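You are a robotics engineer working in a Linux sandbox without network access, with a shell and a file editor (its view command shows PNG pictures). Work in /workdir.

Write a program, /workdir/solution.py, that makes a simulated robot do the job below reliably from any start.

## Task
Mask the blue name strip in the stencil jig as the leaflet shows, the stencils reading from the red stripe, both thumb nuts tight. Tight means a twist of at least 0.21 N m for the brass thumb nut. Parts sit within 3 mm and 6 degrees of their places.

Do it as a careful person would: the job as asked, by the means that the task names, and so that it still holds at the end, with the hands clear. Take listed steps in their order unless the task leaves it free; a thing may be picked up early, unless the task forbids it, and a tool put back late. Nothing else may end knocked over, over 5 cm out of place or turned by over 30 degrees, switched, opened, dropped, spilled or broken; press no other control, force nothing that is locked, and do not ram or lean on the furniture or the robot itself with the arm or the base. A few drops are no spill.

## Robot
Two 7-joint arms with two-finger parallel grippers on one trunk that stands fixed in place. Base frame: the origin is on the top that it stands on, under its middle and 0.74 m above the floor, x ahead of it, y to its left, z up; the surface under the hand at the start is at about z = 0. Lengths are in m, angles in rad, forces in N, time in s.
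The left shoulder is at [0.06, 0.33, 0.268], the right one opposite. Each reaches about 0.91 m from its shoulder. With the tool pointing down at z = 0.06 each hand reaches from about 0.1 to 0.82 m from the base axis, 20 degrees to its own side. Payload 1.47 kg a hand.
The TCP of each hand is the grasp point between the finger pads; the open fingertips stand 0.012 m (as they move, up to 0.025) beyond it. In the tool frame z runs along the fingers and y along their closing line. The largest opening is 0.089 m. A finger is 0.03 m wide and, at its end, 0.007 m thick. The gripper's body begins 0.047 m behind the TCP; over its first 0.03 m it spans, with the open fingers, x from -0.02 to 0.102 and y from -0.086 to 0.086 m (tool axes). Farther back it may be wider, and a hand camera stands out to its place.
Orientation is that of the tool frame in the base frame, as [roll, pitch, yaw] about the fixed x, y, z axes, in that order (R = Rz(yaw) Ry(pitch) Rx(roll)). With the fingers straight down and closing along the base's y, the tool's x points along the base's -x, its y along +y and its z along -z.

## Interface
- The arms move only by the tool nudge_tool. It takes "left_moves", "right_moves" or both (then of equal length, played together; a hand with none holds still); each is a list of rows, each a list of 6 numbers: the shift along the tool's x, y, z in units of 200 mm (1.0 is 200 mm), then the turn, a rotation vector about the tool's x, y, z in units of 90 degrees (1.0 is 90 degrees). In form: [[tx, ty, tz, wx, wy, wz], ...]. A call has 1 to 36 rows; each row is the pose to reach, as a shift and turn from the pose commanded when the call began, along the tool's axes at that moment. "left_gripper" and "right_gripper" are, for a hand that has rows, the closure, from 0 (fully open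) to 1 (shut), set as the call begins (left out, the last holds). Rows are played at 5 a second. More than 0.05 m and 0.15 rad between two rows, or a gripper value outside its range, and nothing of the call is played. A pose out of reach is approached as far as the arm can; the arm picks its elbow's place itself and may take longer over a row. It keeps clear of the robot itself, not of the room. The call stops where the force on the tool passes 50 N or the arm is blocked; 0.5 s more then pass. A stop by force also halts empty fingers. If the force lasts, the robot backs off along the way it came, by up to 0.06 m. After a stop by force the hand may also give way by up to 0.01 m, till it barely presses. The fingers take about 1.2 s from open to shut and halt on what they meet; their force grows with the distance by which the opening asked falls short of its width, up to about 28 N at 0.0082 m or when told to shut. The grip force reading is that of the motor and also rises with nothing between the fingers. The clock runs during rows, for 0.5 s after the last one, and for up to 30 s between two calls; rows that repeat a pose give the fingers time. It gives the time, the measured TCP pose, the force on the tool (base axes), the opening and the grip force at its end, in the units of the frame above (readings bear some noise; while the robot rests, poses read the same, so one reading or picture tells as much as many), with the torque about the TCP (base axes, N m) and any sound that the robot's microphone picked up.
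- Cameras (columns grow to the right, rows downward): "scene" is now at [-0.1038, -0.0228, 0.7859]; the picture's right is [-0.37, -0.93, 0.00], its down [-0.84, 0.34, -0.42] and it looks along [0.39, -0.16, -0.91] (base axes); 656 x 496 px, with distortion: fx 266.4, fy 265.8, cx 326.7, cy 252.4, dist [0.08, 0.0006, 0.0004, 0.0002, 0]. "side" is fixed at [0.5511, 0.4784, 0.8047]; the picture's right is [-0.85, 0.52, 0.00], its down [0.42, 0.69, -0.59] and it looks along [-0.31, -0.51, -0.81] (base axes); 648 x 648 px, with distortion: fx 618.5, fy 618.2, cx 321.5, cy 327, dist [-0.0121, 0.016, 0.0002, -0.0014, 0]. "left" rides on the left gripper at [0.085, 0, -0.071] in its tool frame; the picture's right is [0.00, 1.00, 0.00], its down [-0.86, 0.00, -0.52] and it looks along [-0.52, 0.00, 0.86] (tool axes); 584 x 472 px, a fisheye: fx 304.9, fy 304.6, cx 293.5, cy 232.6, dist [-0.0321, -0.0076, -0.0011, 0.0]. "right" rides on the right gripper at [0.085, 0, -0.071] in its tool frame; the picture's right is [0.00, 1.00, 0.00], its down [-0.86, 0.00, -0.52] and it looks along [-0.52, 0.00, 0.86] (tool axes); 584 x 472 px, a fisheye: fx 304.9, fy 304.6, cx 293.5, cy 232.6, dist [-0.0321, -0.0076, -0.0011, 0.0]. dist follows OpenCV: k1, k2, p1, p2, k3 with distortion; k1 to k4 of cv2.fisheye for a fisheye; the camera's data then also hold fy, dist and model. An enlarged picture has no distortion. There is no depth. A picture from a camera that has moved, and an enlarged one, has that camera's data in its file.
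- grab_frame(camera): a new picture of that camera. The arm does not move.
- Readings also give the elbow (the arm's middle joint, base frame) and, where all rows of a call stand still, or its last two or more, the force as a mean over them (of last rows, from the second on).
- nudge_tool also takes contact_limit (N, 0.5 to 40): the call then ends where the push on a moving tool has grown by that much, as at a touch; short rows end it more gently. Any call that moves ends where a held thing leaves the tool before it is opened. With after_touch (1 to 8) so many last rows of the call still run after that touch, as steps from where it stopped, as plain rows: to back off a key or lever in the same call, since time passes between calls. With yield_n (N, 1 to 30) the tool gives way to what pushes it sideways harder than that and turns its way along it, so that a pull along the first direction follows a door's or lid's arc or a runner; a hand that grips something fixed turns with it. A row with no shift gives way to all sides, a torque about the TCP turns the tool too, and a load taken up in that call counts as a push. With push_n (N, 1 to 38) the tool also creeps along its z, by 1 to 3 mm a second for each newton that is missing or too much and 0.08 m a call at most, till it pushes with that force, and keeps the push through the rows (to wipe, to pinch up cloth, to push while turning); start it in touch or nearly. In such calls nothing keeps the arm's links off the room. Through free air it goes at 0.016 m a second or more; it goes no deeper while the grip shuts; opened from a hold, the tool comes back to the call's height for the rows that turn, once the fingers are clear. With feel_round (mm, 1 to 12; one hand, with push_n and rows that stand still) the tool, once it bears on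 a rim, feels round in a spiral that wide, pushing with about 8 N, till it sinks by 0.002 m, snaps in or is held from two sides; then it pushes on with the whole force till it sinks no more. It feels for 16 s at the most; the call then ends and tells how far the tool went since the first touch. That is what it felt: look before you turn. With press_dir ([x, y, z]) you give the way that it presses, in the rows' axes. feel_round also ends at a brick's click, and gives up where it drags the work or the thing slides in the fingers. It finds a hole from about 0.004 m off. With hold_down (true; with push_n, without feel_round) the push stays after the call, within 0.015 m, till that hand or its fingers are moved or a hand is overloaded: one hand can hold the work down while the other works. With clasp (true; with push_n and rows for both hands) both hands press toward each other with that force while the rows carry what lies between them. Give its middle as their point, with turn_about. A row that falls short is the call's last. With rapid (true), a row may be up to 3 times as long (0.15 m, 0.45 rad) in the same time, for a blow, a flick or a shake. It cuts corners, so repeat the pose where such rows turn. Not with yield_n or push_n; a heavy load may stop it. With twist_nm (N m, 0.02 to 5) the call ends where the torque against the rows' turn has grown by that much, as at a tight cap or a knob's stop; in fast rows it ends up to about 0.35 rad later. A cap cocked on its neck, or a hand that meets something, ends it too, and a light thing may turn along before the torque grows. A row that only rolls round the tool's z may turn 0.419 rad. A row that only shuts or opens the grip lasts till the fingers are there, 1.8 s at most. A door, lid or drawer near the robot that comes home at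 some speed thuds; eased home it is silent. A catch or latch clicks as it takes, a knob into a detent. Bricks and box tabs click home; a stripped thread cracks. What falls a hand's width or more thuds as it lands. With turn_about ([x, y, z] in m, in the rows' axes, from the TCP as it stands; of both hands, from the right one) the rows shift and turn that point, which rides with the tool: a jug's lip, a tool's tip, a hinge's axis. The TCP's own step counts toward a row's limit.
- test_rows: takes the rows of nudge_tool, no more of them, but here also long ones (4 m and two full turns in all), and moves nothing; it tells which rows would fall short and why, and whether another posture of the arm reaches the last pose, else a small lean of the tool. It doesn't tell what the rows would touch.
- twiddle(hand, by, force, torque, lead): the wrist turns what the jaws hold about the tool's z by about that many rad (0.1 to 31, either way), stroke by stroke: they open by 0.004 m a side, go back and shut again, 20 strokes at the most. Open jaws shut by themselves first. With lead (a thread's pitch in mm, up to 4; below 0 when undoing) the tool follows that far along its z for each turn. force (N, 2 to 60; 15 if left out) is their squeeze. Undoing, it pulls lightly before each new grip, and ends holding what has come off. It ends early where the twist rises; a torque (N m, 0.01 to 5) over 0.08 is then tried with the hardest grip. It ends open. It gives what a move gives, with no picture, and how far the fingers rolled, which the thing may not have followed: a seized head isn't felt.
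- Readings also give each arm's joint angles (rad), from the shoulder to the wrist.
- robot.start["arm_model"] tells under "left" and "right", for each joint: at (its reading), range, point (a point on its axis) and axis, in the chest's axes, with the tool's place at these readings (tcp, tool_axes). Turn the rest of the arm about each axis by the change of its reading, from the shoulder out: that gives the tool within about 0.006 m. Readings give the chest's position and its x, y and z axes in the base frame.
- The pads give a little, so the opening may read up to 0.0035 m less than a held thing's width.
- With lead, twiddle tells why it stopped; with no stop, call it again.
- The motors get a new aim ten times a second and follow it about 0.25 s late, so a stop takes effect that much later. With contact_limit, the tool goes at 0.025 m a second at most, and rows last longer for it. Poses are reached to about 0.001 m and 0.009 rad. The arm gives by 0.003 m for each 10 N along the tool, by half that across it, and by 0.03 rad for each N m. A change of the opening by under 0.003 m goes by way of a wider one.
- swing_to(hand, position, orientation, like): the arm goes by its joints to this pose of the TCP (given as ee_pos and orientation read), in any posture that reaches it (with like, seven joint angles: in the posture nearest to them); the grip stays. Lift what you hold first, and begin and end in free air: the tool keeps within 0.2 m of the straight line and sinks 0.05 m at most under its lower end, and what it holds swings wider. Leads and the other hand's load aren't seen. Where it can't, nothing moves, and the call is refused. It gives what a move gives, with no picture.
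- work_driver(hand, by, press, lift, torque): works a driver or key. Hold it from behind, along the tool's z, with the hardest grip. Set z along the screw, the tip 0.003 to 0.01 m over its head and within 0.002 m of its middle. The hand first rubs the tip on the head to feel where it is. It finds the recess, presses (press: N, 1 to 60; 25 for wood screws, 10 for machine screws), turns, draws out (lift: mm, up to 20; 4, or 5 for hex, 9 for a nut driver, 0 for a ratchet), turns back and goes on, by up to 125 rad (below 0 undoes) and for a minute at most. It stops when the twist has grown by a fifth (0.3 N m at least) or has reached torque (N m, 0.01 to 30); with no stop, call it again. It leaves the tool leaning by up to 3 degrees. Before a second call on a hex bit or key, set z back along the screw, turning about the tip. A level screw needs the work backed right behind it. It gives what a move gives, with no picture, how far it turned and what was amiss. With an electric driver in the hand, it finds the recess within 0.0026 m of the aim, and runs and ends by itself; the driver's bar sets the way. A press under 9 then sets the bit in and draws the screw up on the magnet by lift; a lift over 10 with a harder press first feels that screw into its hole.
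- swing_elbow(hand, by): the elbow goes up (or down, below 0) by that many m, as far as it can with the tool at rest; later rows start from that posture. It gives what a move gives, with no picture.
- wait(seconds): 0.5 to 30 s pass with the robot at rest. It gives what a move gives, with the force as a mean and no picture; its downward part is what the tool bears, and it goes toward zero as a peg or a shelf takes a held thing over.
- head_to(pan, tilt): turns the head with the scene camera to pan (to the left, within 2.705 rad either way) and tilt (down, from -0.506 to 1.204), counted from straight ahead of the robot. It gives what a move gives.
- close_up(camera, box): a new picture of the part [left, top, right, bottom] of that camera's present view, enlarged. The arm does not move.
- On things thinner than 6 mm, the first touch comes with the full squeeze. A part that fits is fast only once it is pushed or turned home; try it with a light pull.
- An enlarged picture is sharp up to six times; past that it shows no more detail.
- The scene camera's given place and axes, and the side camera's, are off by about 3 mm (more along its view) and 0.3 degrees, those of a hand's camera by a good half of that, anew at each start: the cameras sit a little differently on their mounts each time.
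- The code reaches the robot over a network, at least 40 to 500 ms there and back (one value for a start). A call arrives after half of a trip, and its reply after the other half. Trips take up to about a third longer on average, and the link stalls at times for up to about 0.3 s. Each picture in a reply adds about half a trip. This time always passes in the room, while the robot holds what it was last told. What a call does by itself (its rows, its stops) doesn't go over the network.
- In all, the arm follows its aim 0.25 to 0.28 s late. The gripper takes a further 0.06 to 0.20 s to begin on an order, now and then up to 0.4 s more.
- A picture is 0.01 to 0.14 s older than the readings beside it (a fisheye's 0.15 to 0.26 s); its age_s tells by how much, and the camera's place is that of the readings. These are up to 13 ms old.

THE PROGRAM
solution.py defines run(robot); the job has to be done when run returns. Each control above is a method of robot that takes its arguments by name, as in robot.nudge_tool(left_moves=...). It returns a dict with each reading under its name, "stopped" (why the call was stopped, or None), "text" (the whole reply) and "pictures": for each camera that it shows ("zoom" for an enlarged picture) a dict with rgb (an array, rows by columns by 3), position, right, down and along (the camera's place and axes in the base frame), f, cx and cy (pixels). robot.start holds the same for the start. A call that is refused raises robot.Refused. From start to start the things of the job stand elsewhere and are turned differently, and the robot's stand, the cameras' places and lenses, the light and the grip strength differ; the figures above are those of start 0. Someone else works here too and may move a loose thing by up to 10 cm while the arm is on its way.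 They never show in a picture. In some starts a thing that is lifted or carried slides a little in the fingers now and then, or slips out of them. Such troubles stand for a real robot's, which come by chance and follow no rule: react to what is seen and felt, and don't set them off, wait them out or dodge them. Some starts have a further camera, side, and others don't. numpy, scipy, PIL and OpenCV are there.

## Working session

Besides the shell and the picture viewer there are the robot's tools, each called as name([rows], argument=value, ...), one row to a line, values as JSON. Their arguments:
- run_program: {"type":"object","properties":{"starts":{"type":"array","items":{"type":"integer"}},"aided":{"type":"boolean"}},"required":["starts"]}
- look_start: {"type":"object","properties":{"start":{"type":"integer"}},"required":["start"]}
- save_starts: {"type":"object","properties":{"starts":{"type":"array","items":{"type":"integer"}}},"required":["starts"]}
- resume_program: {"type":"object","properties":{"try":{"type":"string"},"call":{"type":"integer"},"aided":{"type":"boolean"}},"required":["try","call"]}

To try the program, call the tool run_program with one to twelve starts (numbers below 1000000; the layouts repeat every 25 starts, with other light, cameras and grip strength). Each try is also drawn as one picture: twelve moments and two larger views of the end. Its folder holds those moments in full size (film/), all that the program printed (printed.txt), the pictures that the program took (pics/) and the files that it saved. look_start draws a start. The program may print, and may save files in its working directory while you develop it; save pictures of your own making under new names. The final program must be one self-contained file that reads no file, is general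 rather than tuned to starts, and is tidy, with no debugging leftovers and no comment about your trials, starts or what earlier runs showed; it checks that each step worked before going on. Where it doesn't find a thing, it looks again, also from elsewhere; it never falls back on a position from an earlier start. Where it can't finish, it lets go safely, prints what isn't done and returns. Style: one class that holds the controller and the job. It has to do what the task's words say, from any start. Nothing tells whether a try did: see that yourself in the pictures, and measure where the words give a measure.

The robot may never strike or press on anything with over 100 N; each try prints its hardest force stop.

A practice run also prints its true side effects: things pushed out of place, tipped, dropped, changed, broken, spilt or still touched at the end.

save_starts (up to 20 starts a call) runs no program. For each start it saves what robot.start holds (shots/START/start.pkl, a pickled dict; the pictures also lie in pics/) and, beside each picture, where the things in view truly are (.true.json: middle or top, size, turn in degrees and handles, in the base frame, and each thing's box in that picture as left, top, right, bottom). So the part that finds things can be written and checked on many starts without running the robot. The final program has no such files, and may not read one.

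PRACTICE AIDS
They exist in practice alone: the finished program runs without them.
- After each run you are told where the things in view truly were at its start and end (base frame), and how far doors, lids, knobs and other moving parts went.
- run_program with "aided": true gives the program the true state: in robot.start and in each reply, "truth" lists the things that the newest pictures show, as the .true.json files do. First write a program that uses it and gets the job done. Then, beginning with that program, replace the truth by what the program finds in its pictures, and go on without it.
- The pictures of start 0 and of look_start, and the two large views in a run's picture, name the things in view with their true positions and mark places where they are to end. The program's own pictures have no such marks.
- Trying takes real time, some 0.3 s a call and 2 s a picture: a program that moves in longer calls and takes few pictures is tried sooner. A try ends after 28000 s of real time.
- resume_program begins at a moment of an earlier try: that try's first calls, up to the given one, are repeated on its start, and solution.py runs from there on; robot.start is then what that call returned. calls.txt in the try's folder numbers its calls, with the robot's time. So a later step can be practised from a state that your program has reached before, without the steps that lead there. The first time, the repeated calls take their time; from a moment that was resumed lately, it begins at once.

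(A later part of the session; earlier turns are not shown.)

```bash
cd /workdir; ls; wc -l src/*; cat mk.sh; cat tail_dbg.py; cat x4.py
```

```text
base.py
cam.py
data.py
ed.py
helpers.py
lg.sh
log.txt
meas.py
meas2.py
mk.sh
mock.py
mont.py
overlay.py
pic.py
pics
runs
shots
snap.py
solution.py
src
src_bak_028
src_v1
start0
t1.py
t10.py
t11.py
t12.py
t13.py
t14.py
t15.py
t16.py
t17.py
t2.py
t20.py
t21.py
t22.py
t23.py
t24.py
t25.py
t26.py
t27.py
t28.py
t29.py
t3.py
t30.py
t31.py
t4.py
t5.py
t6.py
t7.py
t8.py
t9.py
tab.py
tail_collect.py
tail_dbg.py
tr.py
v
viz.py
x1.py
x2.py
x3.py
x4.py
x5.py
  135 src/a_head.py
  198 src/b_kin.py
  137 src/c_motion.py
  105 src/d_pictures.py
  171 src/e_fit.py
  301 src/f_find.py
  177 src/g_plan.py
  322 src/h_job.py
 1546 total
cd /workdir; cat src/[a-y]_*.py tail_dbg.py $1 > solution.py; python -c "import ast;ast.parse(open('solution.py').read())"; wc -l solution.py

import pickle, traceback, copy
SNAP=("jig","mount","loose","seated","held","aim","setbacks","home","knocks")
NAMES={'blue name strip':('strip','strip'),'black clamp frame':('frame','frame'),'brass thumb nut':('nut','nut')}
LOG=open('log.txt','w')
def log(*a):
    with np.printoptions(precision=1,suppress=True,linewidth=200): print(*a,file=LOG,flush=True)
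class Rec:
    """Development only: logs calls and keeps the pictures."""
    def __init__(s,r): s.r=r; s.start=r.start; s.Refused=r.Refused; s.truth=r.start.get('truth') or []; s.pics=[]; s.n=0; s.t=0; s.ev=[]; s.snaps={}
    def __getattr__(s,n):
        def f(**k):
            J=s.job; s.snaps[s.n]=copy.deepcopy({a:getattr(J,a) for a in SNAP if hasattr(J,a)})
            s.n+=1
            try: x=getattr(s.r,n)(**k)
            except s.Refused as e: log('  REFUSED',n,str(e)[:200]); raise
            s.t=x.get('time_s',s.t)
            if x.get('truth') is not None: s.truth=x['truth']
            if x.get('stopped') and 'as much as was asked' not in x['stopped']: log(f'  #{s.n} STOP',n,x['stopped'][:110])
            for key in x:
                if 'sound' in key or 'heard' in key: log(f'  #{s.n} SOUND',x[key])
            if n in('grab_frame','close_up'):
                for c,p in x['pictures'].items():
                    p=dict(p); p['rgb']=None
                    s.pics.append({'camera':k['camera'],'pic':p,'n':s.n,'truth':x.get('truth'),'w':s.job.state.get(k['camera']+'_grip_width'),'tool':s.job.tool(k['camera']) if k['camera'] in HANDS else None})
            return x
        return f
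def nearest(R,pose,kind):
    c=[t for t in R.truth if NAMES.get(t['name'],(t['name'].split()[-1],))[0]==kind]
    if not c: return ''
    t=min(c,key=lambda t:np.linalg.norm(np.array(t['centre'])-pose[:3,3]))
    return f"err {np.round((pose[:3,3]-t['centre'])*1000,1)} {t['name'].split()[0]} tilt {np.degrees(np.arccos(np.clip(pose[2,2],-1,1))):.0f}/{t['tilt']}"
def dbg(J,what,*a):
    R=J.robot; head=f'#{R.n} t{R.t:.0f} {what}'
    if what=='held':
        hand,merit,n,view,model,pose,old,new=a; d=new@np.linalg.inv(old)
        log(head,f'{merit:.2f} n{n}',(new[:3,3]-old[:3,3])*1000,J.between(np.eye(4),d)[3:]*1000,nearest(R,pose,model['kind']),'w',J.state[hand+'_grip_width'])
        R.ev.append((what,len(R.pics)-1,dict(J.held[hand]),pose))
    elif what=='plan': log(head,a[0]['name'],a[1]['hand'],'direct' if a[1]['direct'] else 'DETOUR',round(float(a[1]['cost']),2),a[0]['pose'][:3,3]*1000)
    elif what=='seen': log(head,a[0]['name'],f"{a[0]['edges']:.2f} {a[0]['area']:.2f}",nearest(R,a[0]['pose'],a[0]['kind'])); R.ev.append((what,len(R.pics)-1,dict(a[0]),a[0]['pose']))
    elif what=='shows': log(head,a[0]['name'],f'{a[1]:.2f}',a[2][[0,1,2,5]]*1000); R.ev.append((what,len(R.pics)-1,dict(a[0]),a[3]))
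    elif what=='felt': log(head,round(a[1]*1000,1),J.state.get(f'the {a[0]} tool went since the first touch'))
    elif what in('lowered','twiddle'): log(head,round(a[1]*1000,1),np.array(J.state[a[0]+'_force']),np.array(J.state[a[0]+'_ft_torque'])*100)
    elif what=='seat': log(head,a[0]*1000)
    else: log(head,*a)
StencilJob.dbg=dbg
def traced(name,show):
    f=getattr(StencilJob,name)
    def g(J,*a,**k):
        r=f(J,*a,**k); s=show(J,r,*a)
        if s is not None: log(f'#{J.robot.n} t{J.robot.t:.0f} {name}',s)
        return r
    setattr(StencilJob,name,g)
traced('calibrate',lambda J,r:f"{r} {np.round(J.jig[:2,3]*1000,1)} {np.arctan2(J.jig[0,0],-J.jig[1,0])*1000:.1f} {[np.round(J.between(np.eye(4),J.mount[h])*1000,1) for h in HANDS]}")
traced('survey',lambda J,r,*a:' '.join(f"{p['name']}:{p['edges']:.2f}/{p['area']:.2f}" for p in J.loose))
traced('scan',lambda J,r,h,k,e:f"{h} known {len(k)} doubtful {np.round(r,2).tolist()}")
traced('attempt',lambda J,r,*a:f'{a[0][1]} {"ok" if r is None else np.round(r,3).tolist()}')
traced('review',lambda J,r:f'{r}')
traced('put_back',lambda J,r,*a:'')
def why(J,r,hand,target):
    if not r and not J.state['stopped']: return f"short {np.round(J.between(J.tool(hand),target)*1000)} {[l[:150] for l in J.state['text'].split(chr(10)) if not l.startswith(('left','right','chest','time'))]}"
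traced('arrived',why)
traced('swing',lambda J,r,h,q:f'POSTURE {h} {np.round(q,2).tolist()} got {np.round(J.joints(h),2).tolist()}' if r and np.abs(J.joints(h)-q).max()>0.15 else None)
for n in('grasp','lift','bring','travel','inspect','insert','find_stud','tighten'): traced(n,lambda J,r,*a:None if r else 'FAILED')
def resumed(robot,folder,call):
    D=pickle.load(open(f'/workdir/runs/{folder}/data.pkl','rb')); R=Rec(robot); R.start=D['start']; J=StencilJob(R); R.job=J; R.n=call
    J.state=robot.start if 'left_ee_pos' in robot.start else robot.wait(seconds=0.5)
    J.jig,J.mount=D['jig'],D['mount']; J.__dict__.update(D.get('snaps',{}).get(call,{})); J.aim={h:J.tool(h) for h in HANDS}
    return R,J
RESUME=None
def main(J): J.run()
def run(robot):
    if RESUME: R,J=resumed(robot,*RESUME)
    else: R=Rec(robot); J=StencilJob(R); R.job=J
    try: main(J)
    except Exception: print(traceback.format_exc()[-700:]); log(traceback.format_exc())
    finally:
        pickle.dump({'pics':R.pics,'ev':R.ev,'snaps':R.snaps,'jig':J.jig,'mount':J.mount,'start':{k:v for k,v in robot.start.items()}},open('data.pkl','wb'))
        print('seated',len(J.seated),'t',round(R.t),'calls',R.n)

# practice only: lets parts fall on the way, to exercise the recovery
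_bring=StencilJob.bring
DROP={'strip':0.4,'stencil':0.3,'frame':0.5,'nut':0.5}
def bring(J,plan):
    if not hasattr(J,'rng'): J.rng=np.random.default_rng(int(abs(J.robot.start['left_ee_pos'][1])*1e5)); J.drops=Counter()
    hand=plan['hand']; kind=J.held[hand]['kind']
    if J.rng.random()>DROP[kind] or J.drops[kind]>=(2 if kind=='stencil' else 1): return _bring(J,plan)
    tool=J.raised(plan['goal'],0.7*LIFT[kind])@np.linalg.inv(J.held[hand]['in_hand'])
    q,ok=J.converge(hand,tool[None],plan['there'][None]); path=J.route(hand,q[0]) if ok[0] else None
    if path is None: return False
    for p in path[:-1]: J.swing(hand,p)
    f=J.rng.uniform(0.35,1.0); J.swing(hand,J.joints(hand)+f*(path[-1]-J.joints(hand)))
    if not J.holding(hand): return False
    J.drops[kind]+=1
    p=J.apply(np.linalg.inv(J.jig),(J.tool(hand)@J.held[hand]['in_hand'])[:3,3])
    J.set_opening(hand,min(J.held[hand]['width']+0.012,OPENING)); J.state=J.robot.wait(seconds=1); J.set_opening(hand,0.0)
    log(f'#{J.robot.n} t{J.robot.t:.0f} DROPTEST',J.held[hand]['name'],f'{f:.2f}',p*1000)
    return False
StencilJob.bring=bring
```

```bash
cd /workdir; cat src/a_head.py src/b_kin.py src/c_motion.py
```

```text
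"""Masks the blue name strip in the stencil jig, as the leaflet shows.

The strip goes between the pegs, six stencils go over it, the frame goes on the studs and two thumb nuts
clamp it.  Parts are found by colour and shape, then measured by fitting their edges in the hand cameras'
pictures: where they lie, again in the fingers, and once more after they are let go.

Poses are 4x4 matrices in the base frame, lengths are in metres.  The jig's frame has x in the reading
direction, y away from the red stripe and z up from the table.  A part's frame is at the middle of its box.
"""
import itertools
import time
from collections import Counter

import cv2
import numpy as np
from scipy.sparse.csgraph import dijkstra
from scipy.spatial.transform import Rotation

HANDS = ("left", "right")

# The parts: half sizes, and the places where they belong in the jig's frame.
HALF = {"strip": (0.12, 0.022, 0.0095), "stencil": (0.0195, 0.0265, 0.01),
        "frame": (0.165, 0.04, 0.005), "nut": (0.015, 0.015, 0.0085)}
SMALL = ("stencil", "nut")
RIM_Z = 0.0025
BAR_Y, BAR_HALF = 0.0294, 0.0104
BARS = [((x * side, y * side, 0), half) for side in (1, -1)
        for x, y, half in ((0, BAR_Y, (0.1644, BAR_HALF, 0.005)), (0.14055, 0, (0.02385, 0.0398, 0.005)))]
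LEAFLET = ("arrow", "one", "zero", "zero", "letter", "star")
SLOT_PITCH = 0.04
STUD_X = 0.146
BOARD_TOP = 0.009
SEAT_Z = {"strip": 0.0305, "stencil": 0.033, "frame": 0.048, "nut": 0.0615}
THREAD_LENGTH = 0.0075
THREAD_PITCH_MM = 1.25

# Twists at the wrist in N m: the least that counts as tight, with room for the reading's noise, and the one aimed at.
ENOUGH_TWIST = 0.25
AMPLE_TWIST = 0.4

# The leaflet's steps: the kind of part, its name and its place along the jig.
STEPS = [("strip", "strip", 0.0), *[("stencil", name, (slot - 2.5) * SLOT_PITCH) for slot, name in enumerate(LEAFLET)],
         ("frame", "frame", 0.0), ("nut", "nut", -STUD_X), ("nut", "nut", STUD_X)]

# The places in the jig's frame from over which the parts are looked for.
LOOKOUTS = [(-0.25, -0.08), (0.25, -0.08), (0, -0.22), (0, 0.05), (-0.25, -0.28), (0.25, -0.28), (-0.42, 0.1),
            (0.42, 0.1)]

# The stencils' cut-outs in millimetres, upright as they are read.
GLYPHS = {"arrow": [[(-9, -13), (12, 0), (-9, 13)]],
          "one": [[(5, 14), (-1, 14), (-8, 8), (-8, 3), (-1, 7), (-1, -14), (5, -14)]],
          "zero": [[(side * x, side * y) for x, y in ((1.5, -14), (6, -14), (11, -9), (11, 9), (6, 14), (1.5, 14),
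                                                      (1.5, 9), (6, 6.5), (6, -6.5), (1.5, -9))] for side in (1, -1)],
          "letter": [[(-11, -14), (-5, -14), (-5, 14), (-11, 14)],
                     [(-3, 0), (5, -14), (12, -14), (4, 0), (12, 14), (5, 14)]],
          "star": [[(0, 13.3), (-4, 4.3), (-13.8, 3.3), (-6.3, -3.3), (-8.5, -12.9), (0, -8), (8.5, -12.9),
                    (6.3, -3.3), (13.8, 3.3), (4, 4.3)]]}

# Weights on the logarithms of red, green and blue that set each thing off from its surroundings.
CUES = {"stripe": (1.5, -1.5, 0), "strip": (-2, 0, 2), "stencil": (-2, 4, -2), "nut": (-2, 4, -2),
        "frame": (-3.5, 0, 0)}

# How a loose part may lie, as turns about its x and y: flat, leaning on an edge, on a side or upside down.
ATTITUDES = {"strip": [(0, 0), (0.25, 0), (-0.25, 0), (1.57, 0)], "frame": [(0, 0), (0.22, 0), (-0.22, 0)],
             "stencil": [*itertools.product((0, 0.28, -0.28), repeat=2), (1.57, 0), (-1.57, 0), (0, 1.3), (0, -1.3),
                         (0, 1.8), (0, -1.8), (3.14, 0)],
             "nut": [(0, 0), (0.5, 0), (-0.5, 0), (1.57, 0), (-1.57, 0), (2.7, 0), (-2.7, 0), (3.14, 0)]}

# How far a fit searches for edges, round by round: first by colour, then for edges of any sort.
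FINE = (0.002, 0.001, 0.001, 0.0005, 0.0005)
RADII = {"strip": ((0.008, 0.005, 0.003), FINE), "stencil": ((0.003, 0.002), FINE), "nut": ((0.003, 0.002), FINE),
         "frame": ((), (0.006, 0.006, 0.004, 0.003) + FINE)}

# How far a fit may move a part from where it starts, as shifts and turns: a loose one, and one in the fingers.
LOOSE = (0.01, 0.01, 0.01, 0.2, 0.2, 0.2)
LEVEL = (0.01, 0.01, 0.0003, 0.003, 0.003, 0.2)
IN_FINGERS = {"strip": (0.005, 0.0005, 0.002, 0.01, 0.1, 0.005), "stencil": (0.005, 0.0005, 0.005, 0.02, 0.1, 0.01),
              "frame": (0.005, 0.0005, 0.002, 0.01, 0.1, 0.005), "nut": (0.003, 0.0005, 0.0001, 0.02, 0.1, 0.1)}

# Slides in the fingers from which a fit starts, as a shift and a turn about the closing line.
SLIDES = [((x, 0, z), turn) for turn in (0, 0.15, -0.15) for z in (0, 0.005) for x in (0, 0.006, -0.006)]

# Where a part is aimed beside its seat, try by try.
DITHERS = [(0, 0), (0, 0), (0.0007, 0.0007), (-0.0007, -0.0007), (0.0007, -0.0007), (-0.0007, 0.0007), (0, 0.0014),
           (0, -0.0014), (0, 0)]

# Fixed things round the jig, in its frame: (middle, half size, lean about x).
ROOM = [((0, 0, -0.1), (3, 3, 0.1), 0),                     # table
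        ((0, 0.1, 0.0045), (0.37, 0.265, 0.0045), 0),       # work board
        ((0, 0.335, 0.087), (0.212, 0.103, 0.161), -0.524),  # leaflet
        ((0, 0.57, 0), (3, 0.2, 3), 0),                     # wall behind the leaflet
        ((0.87, 0, 0), (0.2, 3, 3), 0),                     # wall to the right
        ((0.32, -0.11, 0.013), (0.05, 0.006, 0.004), 0),    # the frame's rests
        ((0.32, 0.15, 0.013), (0.05, 0.006, 0.004), 0),
        ((0, 0, 0.011), (0.17, 0.055, 0.011), 0),           # jig plate
        ((0, 0, 0.008), (0.181, 0.066, 0.008), 0),          # corner blocks
        ((0, 0, 0.026), (0.129, 0.033, 0.004), 0),          # pegs and end bars
        ((-STUD_X, 0, 0.032), (0.011, 0.011, 0.011), 0),    # spacers
        ((STUD_X, 0, 0.032), (0.011, 0.011, 0.011), 0),
        ((-STUD_X, 0, 0.05), (0.004, 0.004, 0.013), 0),     # studs
        ((STUD_X, 0, 0.05), (0.004, 0.004, 0.013), 0)]

# What the arms keep out of, in the base frame, till the jig is found and till the parts are: (middle, half size).
FAR_SIDE = ((1.5, 0, 0), (1, 3, 0.3))
TABLE_LAYER = ((0, 0, 0), (3, 3, 0.06))

# The head's pole between the arms, in the base frame: (middle, half size, lean about y).
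POLE = [((0, 0, 0.025), (0.052, 0.052, 0.025), 0), ((-0.019, 0, 0.075), (0.091, 0.03, 0.035), 0),
        ((-0.085, 0, 0.41), (0.022, 0.022, 0.31), -0.245), ((-0.16, 0, 0.8), (0.12, 0.12, 0.12), 0)]

# Balls that cover the upright right arm, from its foot: (link, x, y, z, radius).  The left is its mirror.
LIMBS = np.array([
    (0, 0, 0, -0.01, 0.066), (0, 0, 0, 0.05, 0.053), (0, 0, 0, 0.095, 0.053), (0, 0, 0, 0.14, 0.053),
    (0, 0, 0, 0.185, 0.053), (1, 0, 0, 0.23, 0.053), (1, 0, 0, 0.268, 0.055), (1, 0, 0.045, 0.268, 0.052),
    (2, 0, 0.095, 0.268, 0.055), (2, 0, 0.105, 0.32, 0.047), (2, 0, 0.09, 0.375, 0.047),
    (2, 0, 0.035, 0.41, 0.05), (2, 0, 0, 0.45, 0.05), (3, 0.01, 0, 0.5, 0.05), (3, 0.0525, 0.03, 0.561, 0.05),
    (4, 0.0525, -0.05, 0.561, 0.05), (4, 0.025, -0.06, 0.615, 0.047), (4, -0.005, -0.04, 0.665, 0.047),
    (4, -0.025, 0, 0.715, 0.048), (5, -0.025, -0.01, 0.77, 0.046), (5, -0.02, -0.055, 0.81, 0.042),
    (5, -0.02, -0.065, 0.86, 0.04), (5, -0.025, -0.05, 0.9035, 0.044), (6, -0.025, 0, 0.9035, 0.045),
    (6, -0.025, 0.045, 0.9035, 0.045), (6, -0.07, 0.035, 0.9, 0.043), (6, -0.101, 0, 0.89, 0.045),
    (6, -0.101, 0, 0.935, 0.043), (6, -0.101, 0, 0.975, 0.042)])
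PARKED = np.array([-2.8, -0.35, 0, 0.9, 0, 2.59, 0])

# How far over a part the hand stands to look at it, and how high it lifts the part to carry it.
RETREAT = {"strip": 0.17, "stencil": 0.08, "frame": 0.17, "nut": 0.08}
LIFT = {"strip": 0.085, "stencil": 0.05, "frame": 0.085, "nut": 0.05}

# The gripper, in the tool's frame.
OPENING = 0.089
PALM = np.array([(0, 0.022, -0.08, 0.036), (0, -0.022, -0.08, 0.036), (0, 0.014, -0.125, 0.043),
                 (0, -0.014, -0.125, 0.043), (0.092, 0, -0.08, 0.02), (0.062, 0, -0.103, 0.018),
                 (-0.038, 0, -0.1, 0.027)])
CAMERA_PLACE = np.array([0.085, 0, -0.07])
CAMERA_AXES = np.array([[0, -0.8558, -0.5173], [1, 0, 0], [0, -0.5173, 0.8558]])
ANGLES = np.linspace(0, 1.45, 1500)


class StencilJob:
    """The controller of the two arms, and the job."""

    def __init__(self, robot):
        self.robot = robot
        self.state = robot.start
        self.arms = {hand: self.read_arm(hand) for hand in HANDS}
        self.aim = {hand: self.tool(hand) for hand in HANDS}
        self.mount = {hand: np.eye(4) for hand in HANDS}
        self.held = {hand: None for hand in HANDS}
        self.models = self.build_models()
        self.jig = None
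        self.loose = []
        self.seated = []
        self.setbacks = []
        self.knocks = 0
        self.home = {}

    # ------------------------------------------------------------------ geometry

    @staticmethod
    def pose(place=(0, 0, 0), turn=(0, 0, 0)):
        """A pose from a place and a rotation vector or matrix."""
        result = np.eye(4)
        turn = np.asarray(turn, float)
        result[:3, :3] = turn if turn.ndim == 2 else cv2.Rodrigues(turn)[0]
        result[:3, 3] = place
        return result

    @staticmethod
    def apply(pose, points):
        return np.asarray(points) @ pose[:3, :3].T + pose[:3, 3]

    @staticmethod
    def between(first, second):
        """The shift and the rotation vector from one pose to another, in the axes of the first."""
        step = np.linalg.inv(first) @ second
        return np.r_[step[:3, 3], Rotation.from_matrix(step[:3, :3]).as_rotvec()]

    def raised(self, pose, height):
        return self.pose((0, 0, height)) @ pose

    def pointing_down(self, place, yaw, lean=0.0):
        """A tool pose with the camera on the side that yaw gives; lean turns the camera's view downward."""
        return self.pose(place, (0, 0, yaw)) @ self.pose(turn=(np.pi, 0, 0)) @ self.pose(turn=(0, lean, 0))

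    # ------------------------------------------------------------------ kinematics

    def read_arm(self, hand):
        """The joints' twists, the tool and the covering balls of an arm, for all joints at zero."""
        start = self.robot.start
        model = start["arm_model"][hand]
        chest = self.pose(start["chest position"], np.array(start["chest axes"], float).T)
        axes = np.array(model["axis"]) @ chest[:3, :3].T
        axes /= np.linalg.norm(axes, axis=1)[:, None]
        points = self.apply(chest, model["point"])
        back = np.eye(4)
        twists = np.zeros((7, 4, 4))
        for i in range(7):
            axis, point = back[:3, :3] @ axes[i], self.apply(back, points[i])
            twists[i, :3, :3] = np.cross(np.eye(3), axis)
            twists[i, :3, 3] = np.cross(point, axis)
            back = self.pose(point, -model["at"][i] * axis) @ self.pose(-point) @ back
        axes_now = Rotation.from_matrix(np.array(model["tool_axes"]).T).as_matrix()
        foot = points[0] * (1, 1, 0)
        side = 1 if hand == "right" else -1
        return {"twists": twists, "tool": back @ chest @ self.pose(model["tcp"], axes_now), "foot": foot,
                "side": side, "range": np.array(model["range"]), "balls": foot + LIMBS[:, 1:4] * (1, side, 1)}

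    def links(self, hand, joints):
        """For each posture the poses of the eight links, and the tool's."""
        arm = self.arms[hand]
        angle = np.atleast_2d(joints)[:, :, None, None]
        steps = np.eye(4) + np.sin(angle) * arm["twists"] + (1 - np.cos(angle)) * (arm["twists"] @ arm["twists"])
        frames = [np.broadcast_to(np.eye(4), (len(angle), 4, 4))]
        for i in range(7):
            frames.append(frames[-1] @ steps[:, i])
        return np.stack(frames, 1), frames[-1] @ arm["tool"]

    def converge(self, hand, targets, joints):
        """Damped least squares from the given postures; returns them and whether each reached its target."""
        arm = self.arms[hand]
        axes = arm["twists"][:, [2, 0, 1], [1, 2, 0]]
        points = np.cross(axes, arm["twists"][:, :3, 3])
        low, high = arm["range"][:, 0] + 0.08, arm["range"][:, 1] - 0.08
        for _ in range(30):
            frames, tools = self.links(hand, joints)
            turn = Rotation.from_matrix(targets[:, :3, :3] @ tools[:, :3, :3].transpose(0, 2, 1)).as_rotvec()
            error = np.c_[targets[:, :3, 3] - tools[:, :3, 3], 0.3 * turn]
            axis = np.einsum("njab,jb->nja", frames[:, :7, :3, :3], axes)
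            point = np.einsum("njab,jb->nja", frames[:, :7, :3, :3], points) + frames[:, :7, :3, 3]
            jacobian = np.concatenate([np.cross(axis, tools[:, None, :3, 3] - point), 0.3 * axis], 2)
            jacobian[(joints <= low) | (joints >= high)] *= 0.1
            square = jacobian.transpose(0, 2, 1) @ jacobian + 1e-4 * np.eye(6)
            step = (jacobian @ np.linalg.solve(square, error[:, :, None]))[:, :, 0]
            step /= np.maximum(1, np.abs(step).max(1) / 0.4)[:, None]
            joints = np.clip(joints + step, low, high)
        return joints, np.linalg.norm(error, axis=1) < 2e-4

    def postures(self, hand, targets):
        """Several postures for each tool pose, with the elbow in different places, and their costs."""
        arm = self.arms[hand]
        targets = np.array(targets)
        swivels = np.array([(0, 0.1), (0.7, 0.4), (-0.7, 0.4), (1.5, 0.6), (-1.5, 0.6), (0.9, -0.6), (-0.9, -0.6)])
        wrist = targets[:, :3, 3] - 0.2 * targets[:, :3, 2] - arm["foot"]
        seeds = np.zeros((len(targets), len(swivels), 7))
        seeds[..., 0] = arm["side"] * np.arctan2(wrist[:, 1:2], wrist[:, :1]) + swivels[:, 0]
        seeds[..., 1], seeds[..., 2], seeds[..., 3], seeds[..., 5] = swivels[:, 1], -swivels[:, 0], 2.0, 1.0
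        seeds = seeds.reshape(-1, 7)
        goals = np.repeat(targets, len(swivels), 0)
        rest = self.links(hand, seeds)[1][:, :3, :3].transpose(0, 2, 1) @ goals[:, :3, :3]
        seeds[:, 6] = arm["side"] * np.arctan2(rest[:, 1, 0] - rest[:, 0, 1], rest[:, 0, 0] + rest[:, 1, 1])
        joints, reached = self.converge(hand, goals, np.clip(seeds, -2.8, 2.8))
        room = np.minimum(joints - arm["range"][:, 0], arm["range"][:, 1] - joints)
        cost = (0.3 * np.abs(joints[:, 2]) + 0.3 * np.abs(joints[:, 4]) + 0.1 * np.abs(joints[:, 6])
                + 4 * np.maximum(0, 0.45 - room).sum(1) + 3 * np.maximum(0, 0.7 - joints[:, 3]))
        cost[~reached] = np.inf
        return joints.reshape(len(targets), -1, 7), cost.reshape(len(targets), -1)

    # ------------------------------------------------------------------ clearance

    @staticmethod
    def fingertip(width):
        """How far the fingertips stand beyond the tool's point at this opening."""
        return np.sqrt(0.055 ** 2 - (width / 2 - 0.009) ** 2) - 0.03

    def gripper_balls(self, width):
        tip, gap = self.fingertip(width), width / 2
        finger = [(x, gap + 0.0035, tip - 0.0035, 0.0038) for x in (-0.012, -0.004, 0.004, 0.012)]
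        finger += [(x, gap + 0.006, tip - depth, 0.007) for x in (-0.009, 0, 0.009) for depth in (0.014, 0.027)]
        finger += [(0, gap + 0.014, tip - 0.047, 0.019), (0, gap + 0.021, -0.067, 0.021)]
        return np.vstack([finger, np.array(finger) * (1, -1, 1, 1), PALM])

    def part_balls(self, kind, pose):
        half = np.array(HALF[kind])
        radius = half[2]
        spans = [np.linspace(radius - h, h - radius, int(h / 0.012) + 2) for h in half[:2]]
        points = self.apply(pose, [(x, y, 0) for x in spans[0] for y in spans[1][[0, -1]]])
        return np.c_[points, np.full(len(points), radius + 0.001)]

    def obstacles(self, skip=(), floors=True):
        """Everything that stands still, with or without table and board, as boxes: inverse poses and half sizes."""
        boxes = [(self.pose(middle, (0, lean, 0)), half) for middle, half, lean in POLE]
        if self.jig is None:
            boxes.append((self.pose(FAR_SIDE[0]), FAR_SIDE[1]))
        else:
            boxes += [(self.jig @ self.pose(middle, (lean, 0, 0)), half)
                      for middle, half, lean in ROOM[0 if floors else 2:]]
        if not self.loose + self.seated:
            boxes.append((self.pose(TABLE_LAYER[0]), TABLE_LAYER[1]))
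        boxes += [(part["pose"] @ self.pose(middle), half) for part in self.loose + self.seated
                  for middle, half in (BARS if part["kind"] == "frame" else [((0, 0, 0), HALF[part["kind"]])])
                  if not any(part is other for other in skip)]
        return np.linalg.inv([pose for pose, _ in boxes]), np.array([half for _, half in boxes])

    @staticmethod
    def gaps(centres, radii, boxes):
        """For each set of balls its least distance from the boxes."""
        inverse, half = boxes
        local = centres @ inverse[:, :3, :3].reshape(-1, 3).T + inverse[:, :3, 3].ravel()
        outside = np.maximum(np.abs(local) - half.ravel(), 0).reshape(*centres.shape[:2], -1, 3)
        return (np.sqrt(np.einsum("...i,...i", outside, outside).min(2)) - radii).min(1)

    def tool_gaps(self, tools, balls, boxes):
        tools = np.asarray(tools)
        centres = balls[:, :3] @ tools[:, :3, :3].transpose(0, 2, 1) + tools[:, None, :3, 3]
        return self.gaps(centres, balls[:, 3], boxes)

    def arm_balls(self, hand, joints, hand_balls):
        """The middles of the balls that cover an arm in each posture, and their radii."""
        frames, tools = self.links(hand, joints)
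        frames = frames[:, LIMBS[:, 0].astype(int)]
        limbs = np.einsum("nsab,sb->nsa", frames[..., :3, :3], self.arms[hand]["balls"]) + frames[..., :3, 3]
        ends = hand_balls[:, :3] @ tools[:, :3, :3].transpose(0, 2, 1) + tools[:, None, :3, 3]
        return np.concatenate([limbs, ends], 1), np.r_[LIMBS[:, 4], hand_balls[:, 3]]

    def carried_balls(self, hand):
        balls = self.gripper_balls(self.state[hand + "_grip_width"])
        part = self.held[hand]
        return balls if part is None else np.vstack([balls, self.part_balls(part["kind"], part["in_hand"])])

    def clearance(self, hand, joints, hand_balls, boxes, other_joints=None):
        """For each posture the least gap to the room, to the other arm and to the arm's own lower links."""
        centres, radii = self.arm_balls(hand, joints, hand_balls)
        link = np.r_[LIMBS[:, 0], np.full(len(hand_balls), 8)]
        padded = radii + np.where(link < 8, 0.012, 0)
        gap = self.gaps(centres[:, link >= 2], padded[link >= 2], boxes)
        other = HANDS[hand == "left"]
        others, other_radii = self.arm_balls(other, self.joints(other) if other_joints is None else other_joints,
                                             self.carried_balls(other))
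        for mine, theirs, size in ((link >= 2, others, other_radii + 0.024),
                                   (link >= 6, centres[:, link <= 2], radii[link <= 2] - 0.004)):
            square = ((centres[:, mine] ** 2).sum(2)[:, :, None] + (theirs ** 2).sum(2)[:, None]
                      - 2 * centres[:, mine] @ theirs.transpose(0, 2, 1))
            gap = np.minimum(gap, (np.sqrt(np.abs(square)) - size - padded[mine, None]).min((1, 2)))
        return gap

    # ------------------------------------------------------------------ motion

    def tool(self, hand):
        turn = Rotation.from_euler("xyz", self.state[hand + "_orientation"]).as_matrix()
        return self.pose(self.state[hand + "_ee_pos"], turn)

    def joints(self, hand):
        return np.array(self.state[hand + "_joint angles"], float)

    @staticmethod
    def steps(first, second):
        """Postures along the straight way in joint space."""
        count = int(np.abs(second - first) @ (0.6, 0.6, 0.4, 0.4, 0.25, 0.25, 0.15) / 0.03) + 3
        return np.linspace(first, second, count)

    def route(self, hand, goal):
        """Postures through which the arm reaches the goal without touching anything, or None."""
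        start, balls, boxes = self.joints(hand), self.carried_balls(hand), self.obstacles()
        ends = np.array([start, goal])
        near_ends = np.minimum(self.clearance(hand, ends, balls, boxes) - 0.002, 0.012)

        def free(first, second):
            way = self.steps(first, second)
            distance = np.abs(way[:, None] - ends).max(2)
            needed = np.minimum((near_ends + 0.04 * distance).min(1), 0.012)
            return (self.clearance(hand, way, balls, boxes) >= needed).all()

        if free(start, goal):
            return [goal]
        lifted = [self.raised(tool, height) for tool in self.links(hand, ends)[1] for height in (0.05, 0.12, 0.25)]
        above, reached = self.converge(hand, np.array(lifted), np.repeat(ends, 3, 0))
        folded = [(turn, shoulder, 0, elbow, 0, np.pi - shoulder - elbow, wrist)
                  for turn in (start[0], (start[0] + goal[0]) / 2, goal[0], 0.2)
                  for shoulder, elbow in ((-0.9, 2.6), (-0.6, 2.0), (-0.2, 2.3), (-0.35, 0.9), (0.1, 1.8), (0, 1.2))
                  for wrist in (start[6], (start[6] + goal[6]) / 2, goal[6])]
        vias = np.vstack([above[reached], folded])
        nodes = np.vstack([ends, vias[self.clearance(hand, vias, balls, boxes) > 0.012]])
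        lengths = np.linalg.norm((nodes[:, None] - nodes) * (1, 1, 1, 1, 0.6, 0.6, 0.4), axis=2) + 0.3
        lengths[0, 1] = lengths[1, 0] = 0
        checked = set()
        for _ in range(400):
            before = dijkstra(lengths, indices=1, return_predecessors=True)[1]
            if before[0] < 0:
                return None
            path = [0]
            while path[-1] != 1:
                path.append(before[path[-1]])
            for a, b in zip(path, path[1:]):
                if (a, b) not in checked and not free(nodes[a], nodes[b]):
                    lengths[a, b] = lengths[b, a] = 0
                    break
                checked.add((a, b))
            else:
                return list(nodes[path[1:]])
        return None

    def swing(self, hand, goal):
        """Goes straight in joint space, in pieces over which the tool stays near a straight line."""
        way = self.steps(self.joints(hand), goal)
        tools = self.links(hand, way)[1]
        places = tools[:, :3, 3]
        bow = np.linalg.norm(places - np.linspace(places[0], places[-1], len(way)), axis=1).max()
        if bow > 0.14 or places[:, 2].min() < min(places[0, 2], places[-1, 2]) - 0.03:
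            return self.swing(hand, way[len(way) // 2]) and self.swing(hand, goal)
        try:
            self.state = self.robot.swing_to(
                hand=hand, position=places[-1].tolist(), like=goal.tolist(),
                orientation=Rotation.from_matrix(tools[-1, :3, :3]).as_euler("xyz").tolist())
        except self.robot.Refused:
            self.setbacks.append((hand, tools[-1]))
            return False
        if self.state["stopped"] and "held thing" not in self.state["stopped"]:
            self.knocks += 1
            self.setbacks.append((hand, tools[-1]))
        return self.arrived(hand, tools[-1])

    def arrived(self, hand, target):
        """Tells whether the last move reached its target, and notes where the arm now aims."""
        error = self.between(self.tool(hand), target)
        there = not self.state["stopped"] and np.linalg.norm(error[:3]) < 0.004 and np.linalg.norm(error[3:]) < 0.04
        self.aim[hand] = target if there else self.tool(hand)
        if not (there or self.state["stopped"]):
            self.setbacks.append((hand, target))
        return there

    def travel(self, hand, goal):
        """Takes the arm to a posture; after a few knocks the room is no longer trusted, and the arms stay."""
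        path = self.route(hand, goal) if self.knocks < 3 else None
        return path is not None and all(self.swing(hand, joints) for joints in path)

    def nudge(self, hand, poses, **options):
        """Plays tool poses as rows."""
        units = np.repeat([0.2, np.pi / 2], 3)
        options[hand + "_moves"] = [(self.between(self.aim[hand], pose) / units).tolist() for pose in poses]
        self.state = self.robot.nudge_tool(**options)
        return self.arrived(hand, poses[-1])

    def glide(self, hand, target, stride=0.025, **options):
        """Moves the tool along a straight line; false where a touch or the arm's reach ended the move."""
        whole = self.between(self.aim[hand], target)
        count = int(max(np.linalg.norm(whole[:3]) / stride, np.linalg.norm(whole[3:]) / 0.1)) + 1
        poses = [self.aim[hand] @ self.pose(*np.split(whole * (i + 1) / count, 2)) for i in range(count)]
        return all(self.nudge(hand, poses[i:i + 36], **options) for i in range(0, count, 36))

    def set_opening(self, hand, width):
        closure = float(np.clip(1 - width / OPENING, 0, 1))
        self.nudge(hand, [self.aim[hand]] * 2, **{hand + "_gripper": closure})

    def withdraw(self, hand):
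        """Draws a hand that is far out straight back and a little up, ready to stop at a touch."""
        excess = self.aim[hand][0, 3] - 0.45
        if excess > 0.04:
            self.glide(hand, self.pose((-excess, 0, 0.3 * excess)) @ self.aim[hand], contact_limit=10)

    def make_way(self, hand):
        """Parks the other arm."""
        other = HANDS[hand == "left"]
        return np.abs(self.joints(other) - PARKED).max() < 0.1 or self.travel(other, PARKED)

    def free_postures(self, hand, tools, balls, boxes):
        """For each tool pose the best posture that touches nothing once the other arm is parked, and its cost."""
        joints, cost = self.postures(hand, tools)
        found = np.isfinite(cost)
        if found.any():
            gap = self.clearance(hand, joints[found], balls, boxes, PARKED)
            limbs = self.clearance(hand, joints[found], PALM, boxes, PARKED)
            cost[found] += np.where(gap > 0.0005, 40 * np.maximum(0, 0.025 - limbs), np.inf)
        for pose in [pose for which, pose in self.setbacks if which == hand]:
            offset = np.linalg.inv(pose) @ tools
            alike = np.trace(offset[:, :3, :3], axis1=1, axis2=2) > 1 + 2 * np.cos(0.4)
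            cost[alike & (np.linalg.norm(offset[:, :3, 3], axis=1) < 0.1)] += 1.5
        best = np.arange(len(cost)), cost.argmin(1)
        return joints[best], cost[best]

    def effort(self, hand, joints):
        return 0.15 * np.abs(joints - self.joints(hand)).max(-1)
```

```bash
cd /workdir; cat src/g_plan.py
```

```text
    # ------------------------------------------------------------------ choosing a grip

    def grip(self, across, toward, tips, half_width):
        """A grip in the part's frame: the closing line, the fingers' direction and the fingertips' place."""
        axes = np.c_[np.cross(across, toward), across, toward]
        return {"tool": self.pose(tips - self.fingertip(2 * half_width) * toward, axes), "width": 2 * half_width}

    def square_grips(self, kind):
        """Grips from straight above a part, with which it can be put into the jig, the best first."""
        half = HALF[kind]
        depths = {"strip": (0.008, 0.006), "stencil": (0.0095, 0.007), "frame": (0.0095, 0.0075, 0.0055),
                  "nut": (0.011, 0.008)}[kind]
        # A long part is taken off its middle, so that the hand's camera sees one of its ends.
        offset = {"strip": 0.02, "frame": 0.03}.get(kind, 0)
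        options = [(0, depth, 0.5 * rank) for rank, depth in enumerate(depths)]
        if kind == "stencil":
            options += [(0.3, 0.007, 1.0), (-0.3, 0.007, 1.0)]
        grips = []
        for slant, depth, cost in options:
            for yaw in np.arange(12) * np.pi / 6 if kind == "nut" else (0, np.pi):
                ahead = np.array([np.cos(yaw), np.sin(yaw), 0])
                grip = self.grip(np.cross(ahead, (0, 0, 1)), np.sin(slant) * ahead - (0, 0, np.cos(slant)),
                                 offset * ahead + (0, 0, half[2] - depth), half[1])
                grips.append({**grip, "cost": cost})
        return grips

    @staticmethod
    def holds(kind, down):
        """Where the fingers can close on a part, in its frame.

        Each hold is the closing line, the half width, the middle, how far past it the fingertips may go, and a cost.
        """
        half, (x, y, z) = HALF[kind], np.eye(3)
        broad, narrow = (0.004, 0.0, -0.004), (0.004, 0.0015, -0.0005)
        if kind == "stencil":
            # Across its narrow way only the plate of a stencil can be gripped.
            return [(y, half[1], 0 * z, broad, 0), (x, half[0], 0.0085 * z, (0.007, 0.0035, 0.0015), 0.6)]
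        if kind == "nut" and abs(down[2]) < 0.8:
            return [(np.cross(down, z) / np.hypot(*down[:2]), half[0], RIM_Z * z, narrow, 0),
                    (z, half[2], 0 * z, broad, 0)]
        if kind == "nut":
            return [(np.cos(yaw) * x + np.sin(yaw) * y, half[0], RIM_Z * z, narrow, 0)
                    for yaw in np.arange(4) * np.pi / 4]
        others = [(z, half[2], 0)] if kind == "strip" else [(y, BAR_HALF, side * BAR_Y) for side in (1, -1)]
        return [(axis, half_width, along * x + aside * y, broad if kind == "strip" else narrow,
                 20 * (abs(along) + abs(aside)))
                for axis, half_width, aside in [(y, half[1], 0), *others] for along in (0, 0.04, -0.04)]

    def slanted_grips(self, part):
        """Grips across any level axis of a part, from above or aslant, with which it can be moved or turned."""
        down, grips = -part["pose"][2, :3], []
        slants = (0.3, 0.45, 0.6, 0.9) if part["kind"] in SMALL else (0.3,)
        shifts = (0, 0.006, -0.006) if part["kind"] in SMALL else (0,)
        for axis, half_width, middle, depths, cost in self.holds(part["kind"], down):
            if abs(axis @ down) > 0.65:
                continue
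            toward = down - axis * (axis @ down)
            toward /= np.linalg.norm(toward)
            for slant, shift in [(0, 0), *itertools.product((*slants, *np.negative(slants)), shifts)]:
                way = Rotation.from_rotvec(slant * axis).apply(toward)
                for side, (rank, depth) in itertools.product((1, -1), enumerate(depths)):
                    grip = self.grip(side * axis, way, middle + depth * way + shift * np.cross(axis, way), half_width)
                    grips.append({**grip, "cost": cost + abs(slant) + 0.5 * rank + 50 * abs(shift)})
        return grips

    def crowding(self, hand, tools, balls):
        """How far the gripper comes into the room that an arm keeps free round its own foot."""
        centres = balls[:, :3] @ tools[:, :3, :3].transpose(0, 2, 1) + tools[:, None, :3, 3]
        reach = np.linalg.norm((centres - self.arms[hand]["foot"])[..., :2], axis=2) - balls[:, 3]
        return np.maximum(np.where(centres[..., 2] < 0.06, 0.081, 0.063) - reach, 0).max(1)

    def takeable(self, part, grips):
        """Those grips with which a hand gets round the part where it lies, each with hand, opening and posture."""
        boxes, result = self.obstacles([part]), []
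        retreat = RETREAT[part["kind"]]
        for width, (spare, penalty) in itertools.product({grip["width"] for grip in grips}, ((0.018, 0), (0.008, 0.6))):
            opening = min(width + spare, OPENING)
            balls = np.vstack([self.gripper_balls(opening), self.gripper_balls(width)])
            done = {id(grip["tool"]) for grip in result if grip["roomy"]}
            left = [grip for grip in grips if grip["width"] == width and id(grip["tool"]) not in done]
            tools = np.array([part["pose"] @ grip["tool"] for grip in left]).reshape(-1, 4, 4)
            fits = self.tool_gaps(tools, balls, boxes) > 0.001 if left else np.zeros(0, bool)
            for hand in HANDS if fits.any() else ():
                joints, cost = self.free_postures(hand, tools[fits], balls, boxes)
                above, reached = self.converge(hand, tools[fits] @ self.pose((0, 0, -retreat)), joints)
                for share in (0.3, 0.65, 1):
                    reached &= self.clearance(hand, joints + share * (above - joints), balls, boxes, PARKED) > 0.001
                crowding = self.crowding(hand, tools[fits], balls)
                cost = np.where(reached, cost + penalty + self.effort(hand, above) + 400 * crowding, np.inf)
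                result += [{**grip, "hand": hand, "opening": opening, "above": q, "cost": grip["cost"] + c,
                            "roomy": crowded == 0}
                           for grip, q, c, crowded in zip(itertools.compress(left, fits), above, cost, crowding)
                           if np.isfinite(c)]
        return sorted(result, key=lambda grip: grip["cost"])

    def best_set_down(self, part, options):
        """Of some (grip, pose of the part, extra cost) the cheapest that the grip's hand can reach, or None."""
        boxes, plans = self.obstacles([part]), []
        for hand, width in {(grip["hand"], grip["width"]) for grip, _, _ in options}:
            mine = [option for option in options if (option[0]["hand"], option[0]["width"]) == (hand, width)]
            tools = np.array([goal @ grip["tool"] for grip, goal, _ in mine])
            balls = self.gripper_balls(min(width + 0.01, OPENING))
            joints, cost = self.free_postures(hand, tools, balls, boxes)
            plans += [{**grip, "goal": goal, "there": q, "cost": grip["cost"] + extra + c}
                      for (grip, goal, extra), q, c in zip(mine, joints, cost) if np.isfinite(c)]
        return min(plans, key=lambda plan: plan["cost"], default=None)

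    def plan_direct(self, part, seats):
        """A grip with which one hand takes the part and puts it on one of its seats, or None."""
        if part["pose"][2, 2] < 0.8 or part["name"] is None:
            return None
        grips = self.takeable(part, self.square_grips(part["kind"]))
        return self.best_set_down(part, [({**grip, "direct": True}, seat, 0) for grip in grips[:16] for seat in seats])

    def free_spots(self, part, seats):
        """Open places on the board from which a hand can bring the part to its seat, the nearest first."""
        spots = [(x, y, BOARD_TOP) for x in np.linspace(-0.3, 0.3, 13) for y in (-0.12, -0.06, 0, 0.06, 0.11)]
        spots = self.apply(self.jig, spots)
        boxes = self.obstacles([part])
        room = self.gaps(spots[:, None], 0, self.obstacles([part], floors=False))
        away = np.linalg.norm(spots - part["pose"][:3, 3], axis=1)
        order = np.argsort(away - 8 * np.minimum(room, 0.08))
        spots = spots[order][(room[order] > 0.044) & (away[order] > 0.04)]
        grip, usable = self.square_grips(part["kind"])[0], np.zeros(len(spots), bool)
        balls = self.gripper_balls(grip["width"])
        for hand in HANDS if len(spots) else ():
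            if self.free_postures(hand, [seat @ grip["tool"] for seat in seats], PALM, boxes)[1].min() < 3:
                tools = [self.pointing_down(spot + (0, 0, height), yaw) for spot in spots for yaw in (1.57, -1.57)
                         for height in (0.05, 0.04 + RETREAT[part["kind"]])]
                usable |= self.free_postures(hand, tools, balls, boxes)[1].reshape(-1, 2, 2).max(2).min(1) < 0.8
        return spots[usable]

    def turnings(self, part, grip):
        """Ways to set a gripped part down, upright or toward that or else as it lies: (pose over a spot, cost)."""
        up = part["pose"][2, :3]
        tilt = np.arccos(np.clip(up[2], -1, 1))
        hinge = np.cross(up, (0, 0, 1)) if tilt < 2.8 else grip["tool"][:3, 1]
        hinge = hinge / (np.linalg.norm(hinge) + 1e-9)
        settles = {"stencil": 0.4, "nut": 0.6, "strip": 0.85, "frame": 0.85}[part["kind"]]
        leans = [0] if tilt < 0.6 else [0, settles / 2, settles] if tilt < 2 else [1.4, -1.4, 1.6, -1.6, 1.8, -1.8]
        leans = [(lean, 1.5 * abs(lean)) for lean in leans]
        if tilt >= 0.6:
            leans.append((np.pi if tilt > 2.4 else np.pi / 2, 8))
        fingers, result = self.gripper_balls(grip["width"]), []
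        for lean, cost in leans:
            turned = self.pose(turn=lean * hinge)
            tool = turned @ grip["tool"]
            needed = 0.002 - (self.apply(tool, fingers[:, :3])[:, 2] - fingers[:, 3]).min()
            height = -self.apply(turned, np.vstack(self.models[part["kind"]]["bodies"]))[:, 2].min()
            if tool[2, 2] < -0.5 and needed < height + 0.006:
                cost += 2 * (1 + tool[2, 2]) + 100 * max(0, needed - height)
                result.append((self.raised(turned, max(height, needed)), cost))
        return result

    def plan_detour(self, part, seats):
        """A grip with which the part is brought to an open place, and turned upright or toward that, or None."""
        options = [(grip, *turning) for grip in self.takeable(part, self.slanted_grips(part))
                   for turning in self.turnings(part, grip)]
        options = sorted(options, key=lambda option: option[0]["cost"] + option[2])
        chosen = [option for hand in HANDS for option in [o for o in options if o[0]["hand"] == hand][:3]]
        spots = self.free_spots(part, seats) if chosen else []
        neighbours, balls = self.obstacles([part], floors=False), self.part_balls(part["kind"], np.eye(4))
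        for first in range(0, len(spots), 4):
            goals = [(grip, self.pose(spot, (0, 0, yaw)) @ turned, cost + 0.3 * abs(np.cos(yaw)))
                     for grip, turned, cost in chosen for spot in spots[first:first + 4]
                     for yaw in np.arange(8) * np.pi / 4]
            roomy = self.tool_gaps([goal for _, goal, _ in goals], balls, neighbours) > 0.014
            plan = self.best_set_down(part, list(itertools.compress(goals, roomy)))
            if plan is not None:
                return {**plan, "direct": False}
        return None

    def seats(self, kind, name, x):
        """The poses in which a part is rightly placed at x along the jig."""
        turns = 4 if kind == "nut" else 2 if kind != "stencil" or name == "zero" else 1
        return [self.jig @ self.pose((x, 0, SEAT_Z[kind]), (0, 0, 2 * np.pi * i / turns)) for i in range(turns)]
```

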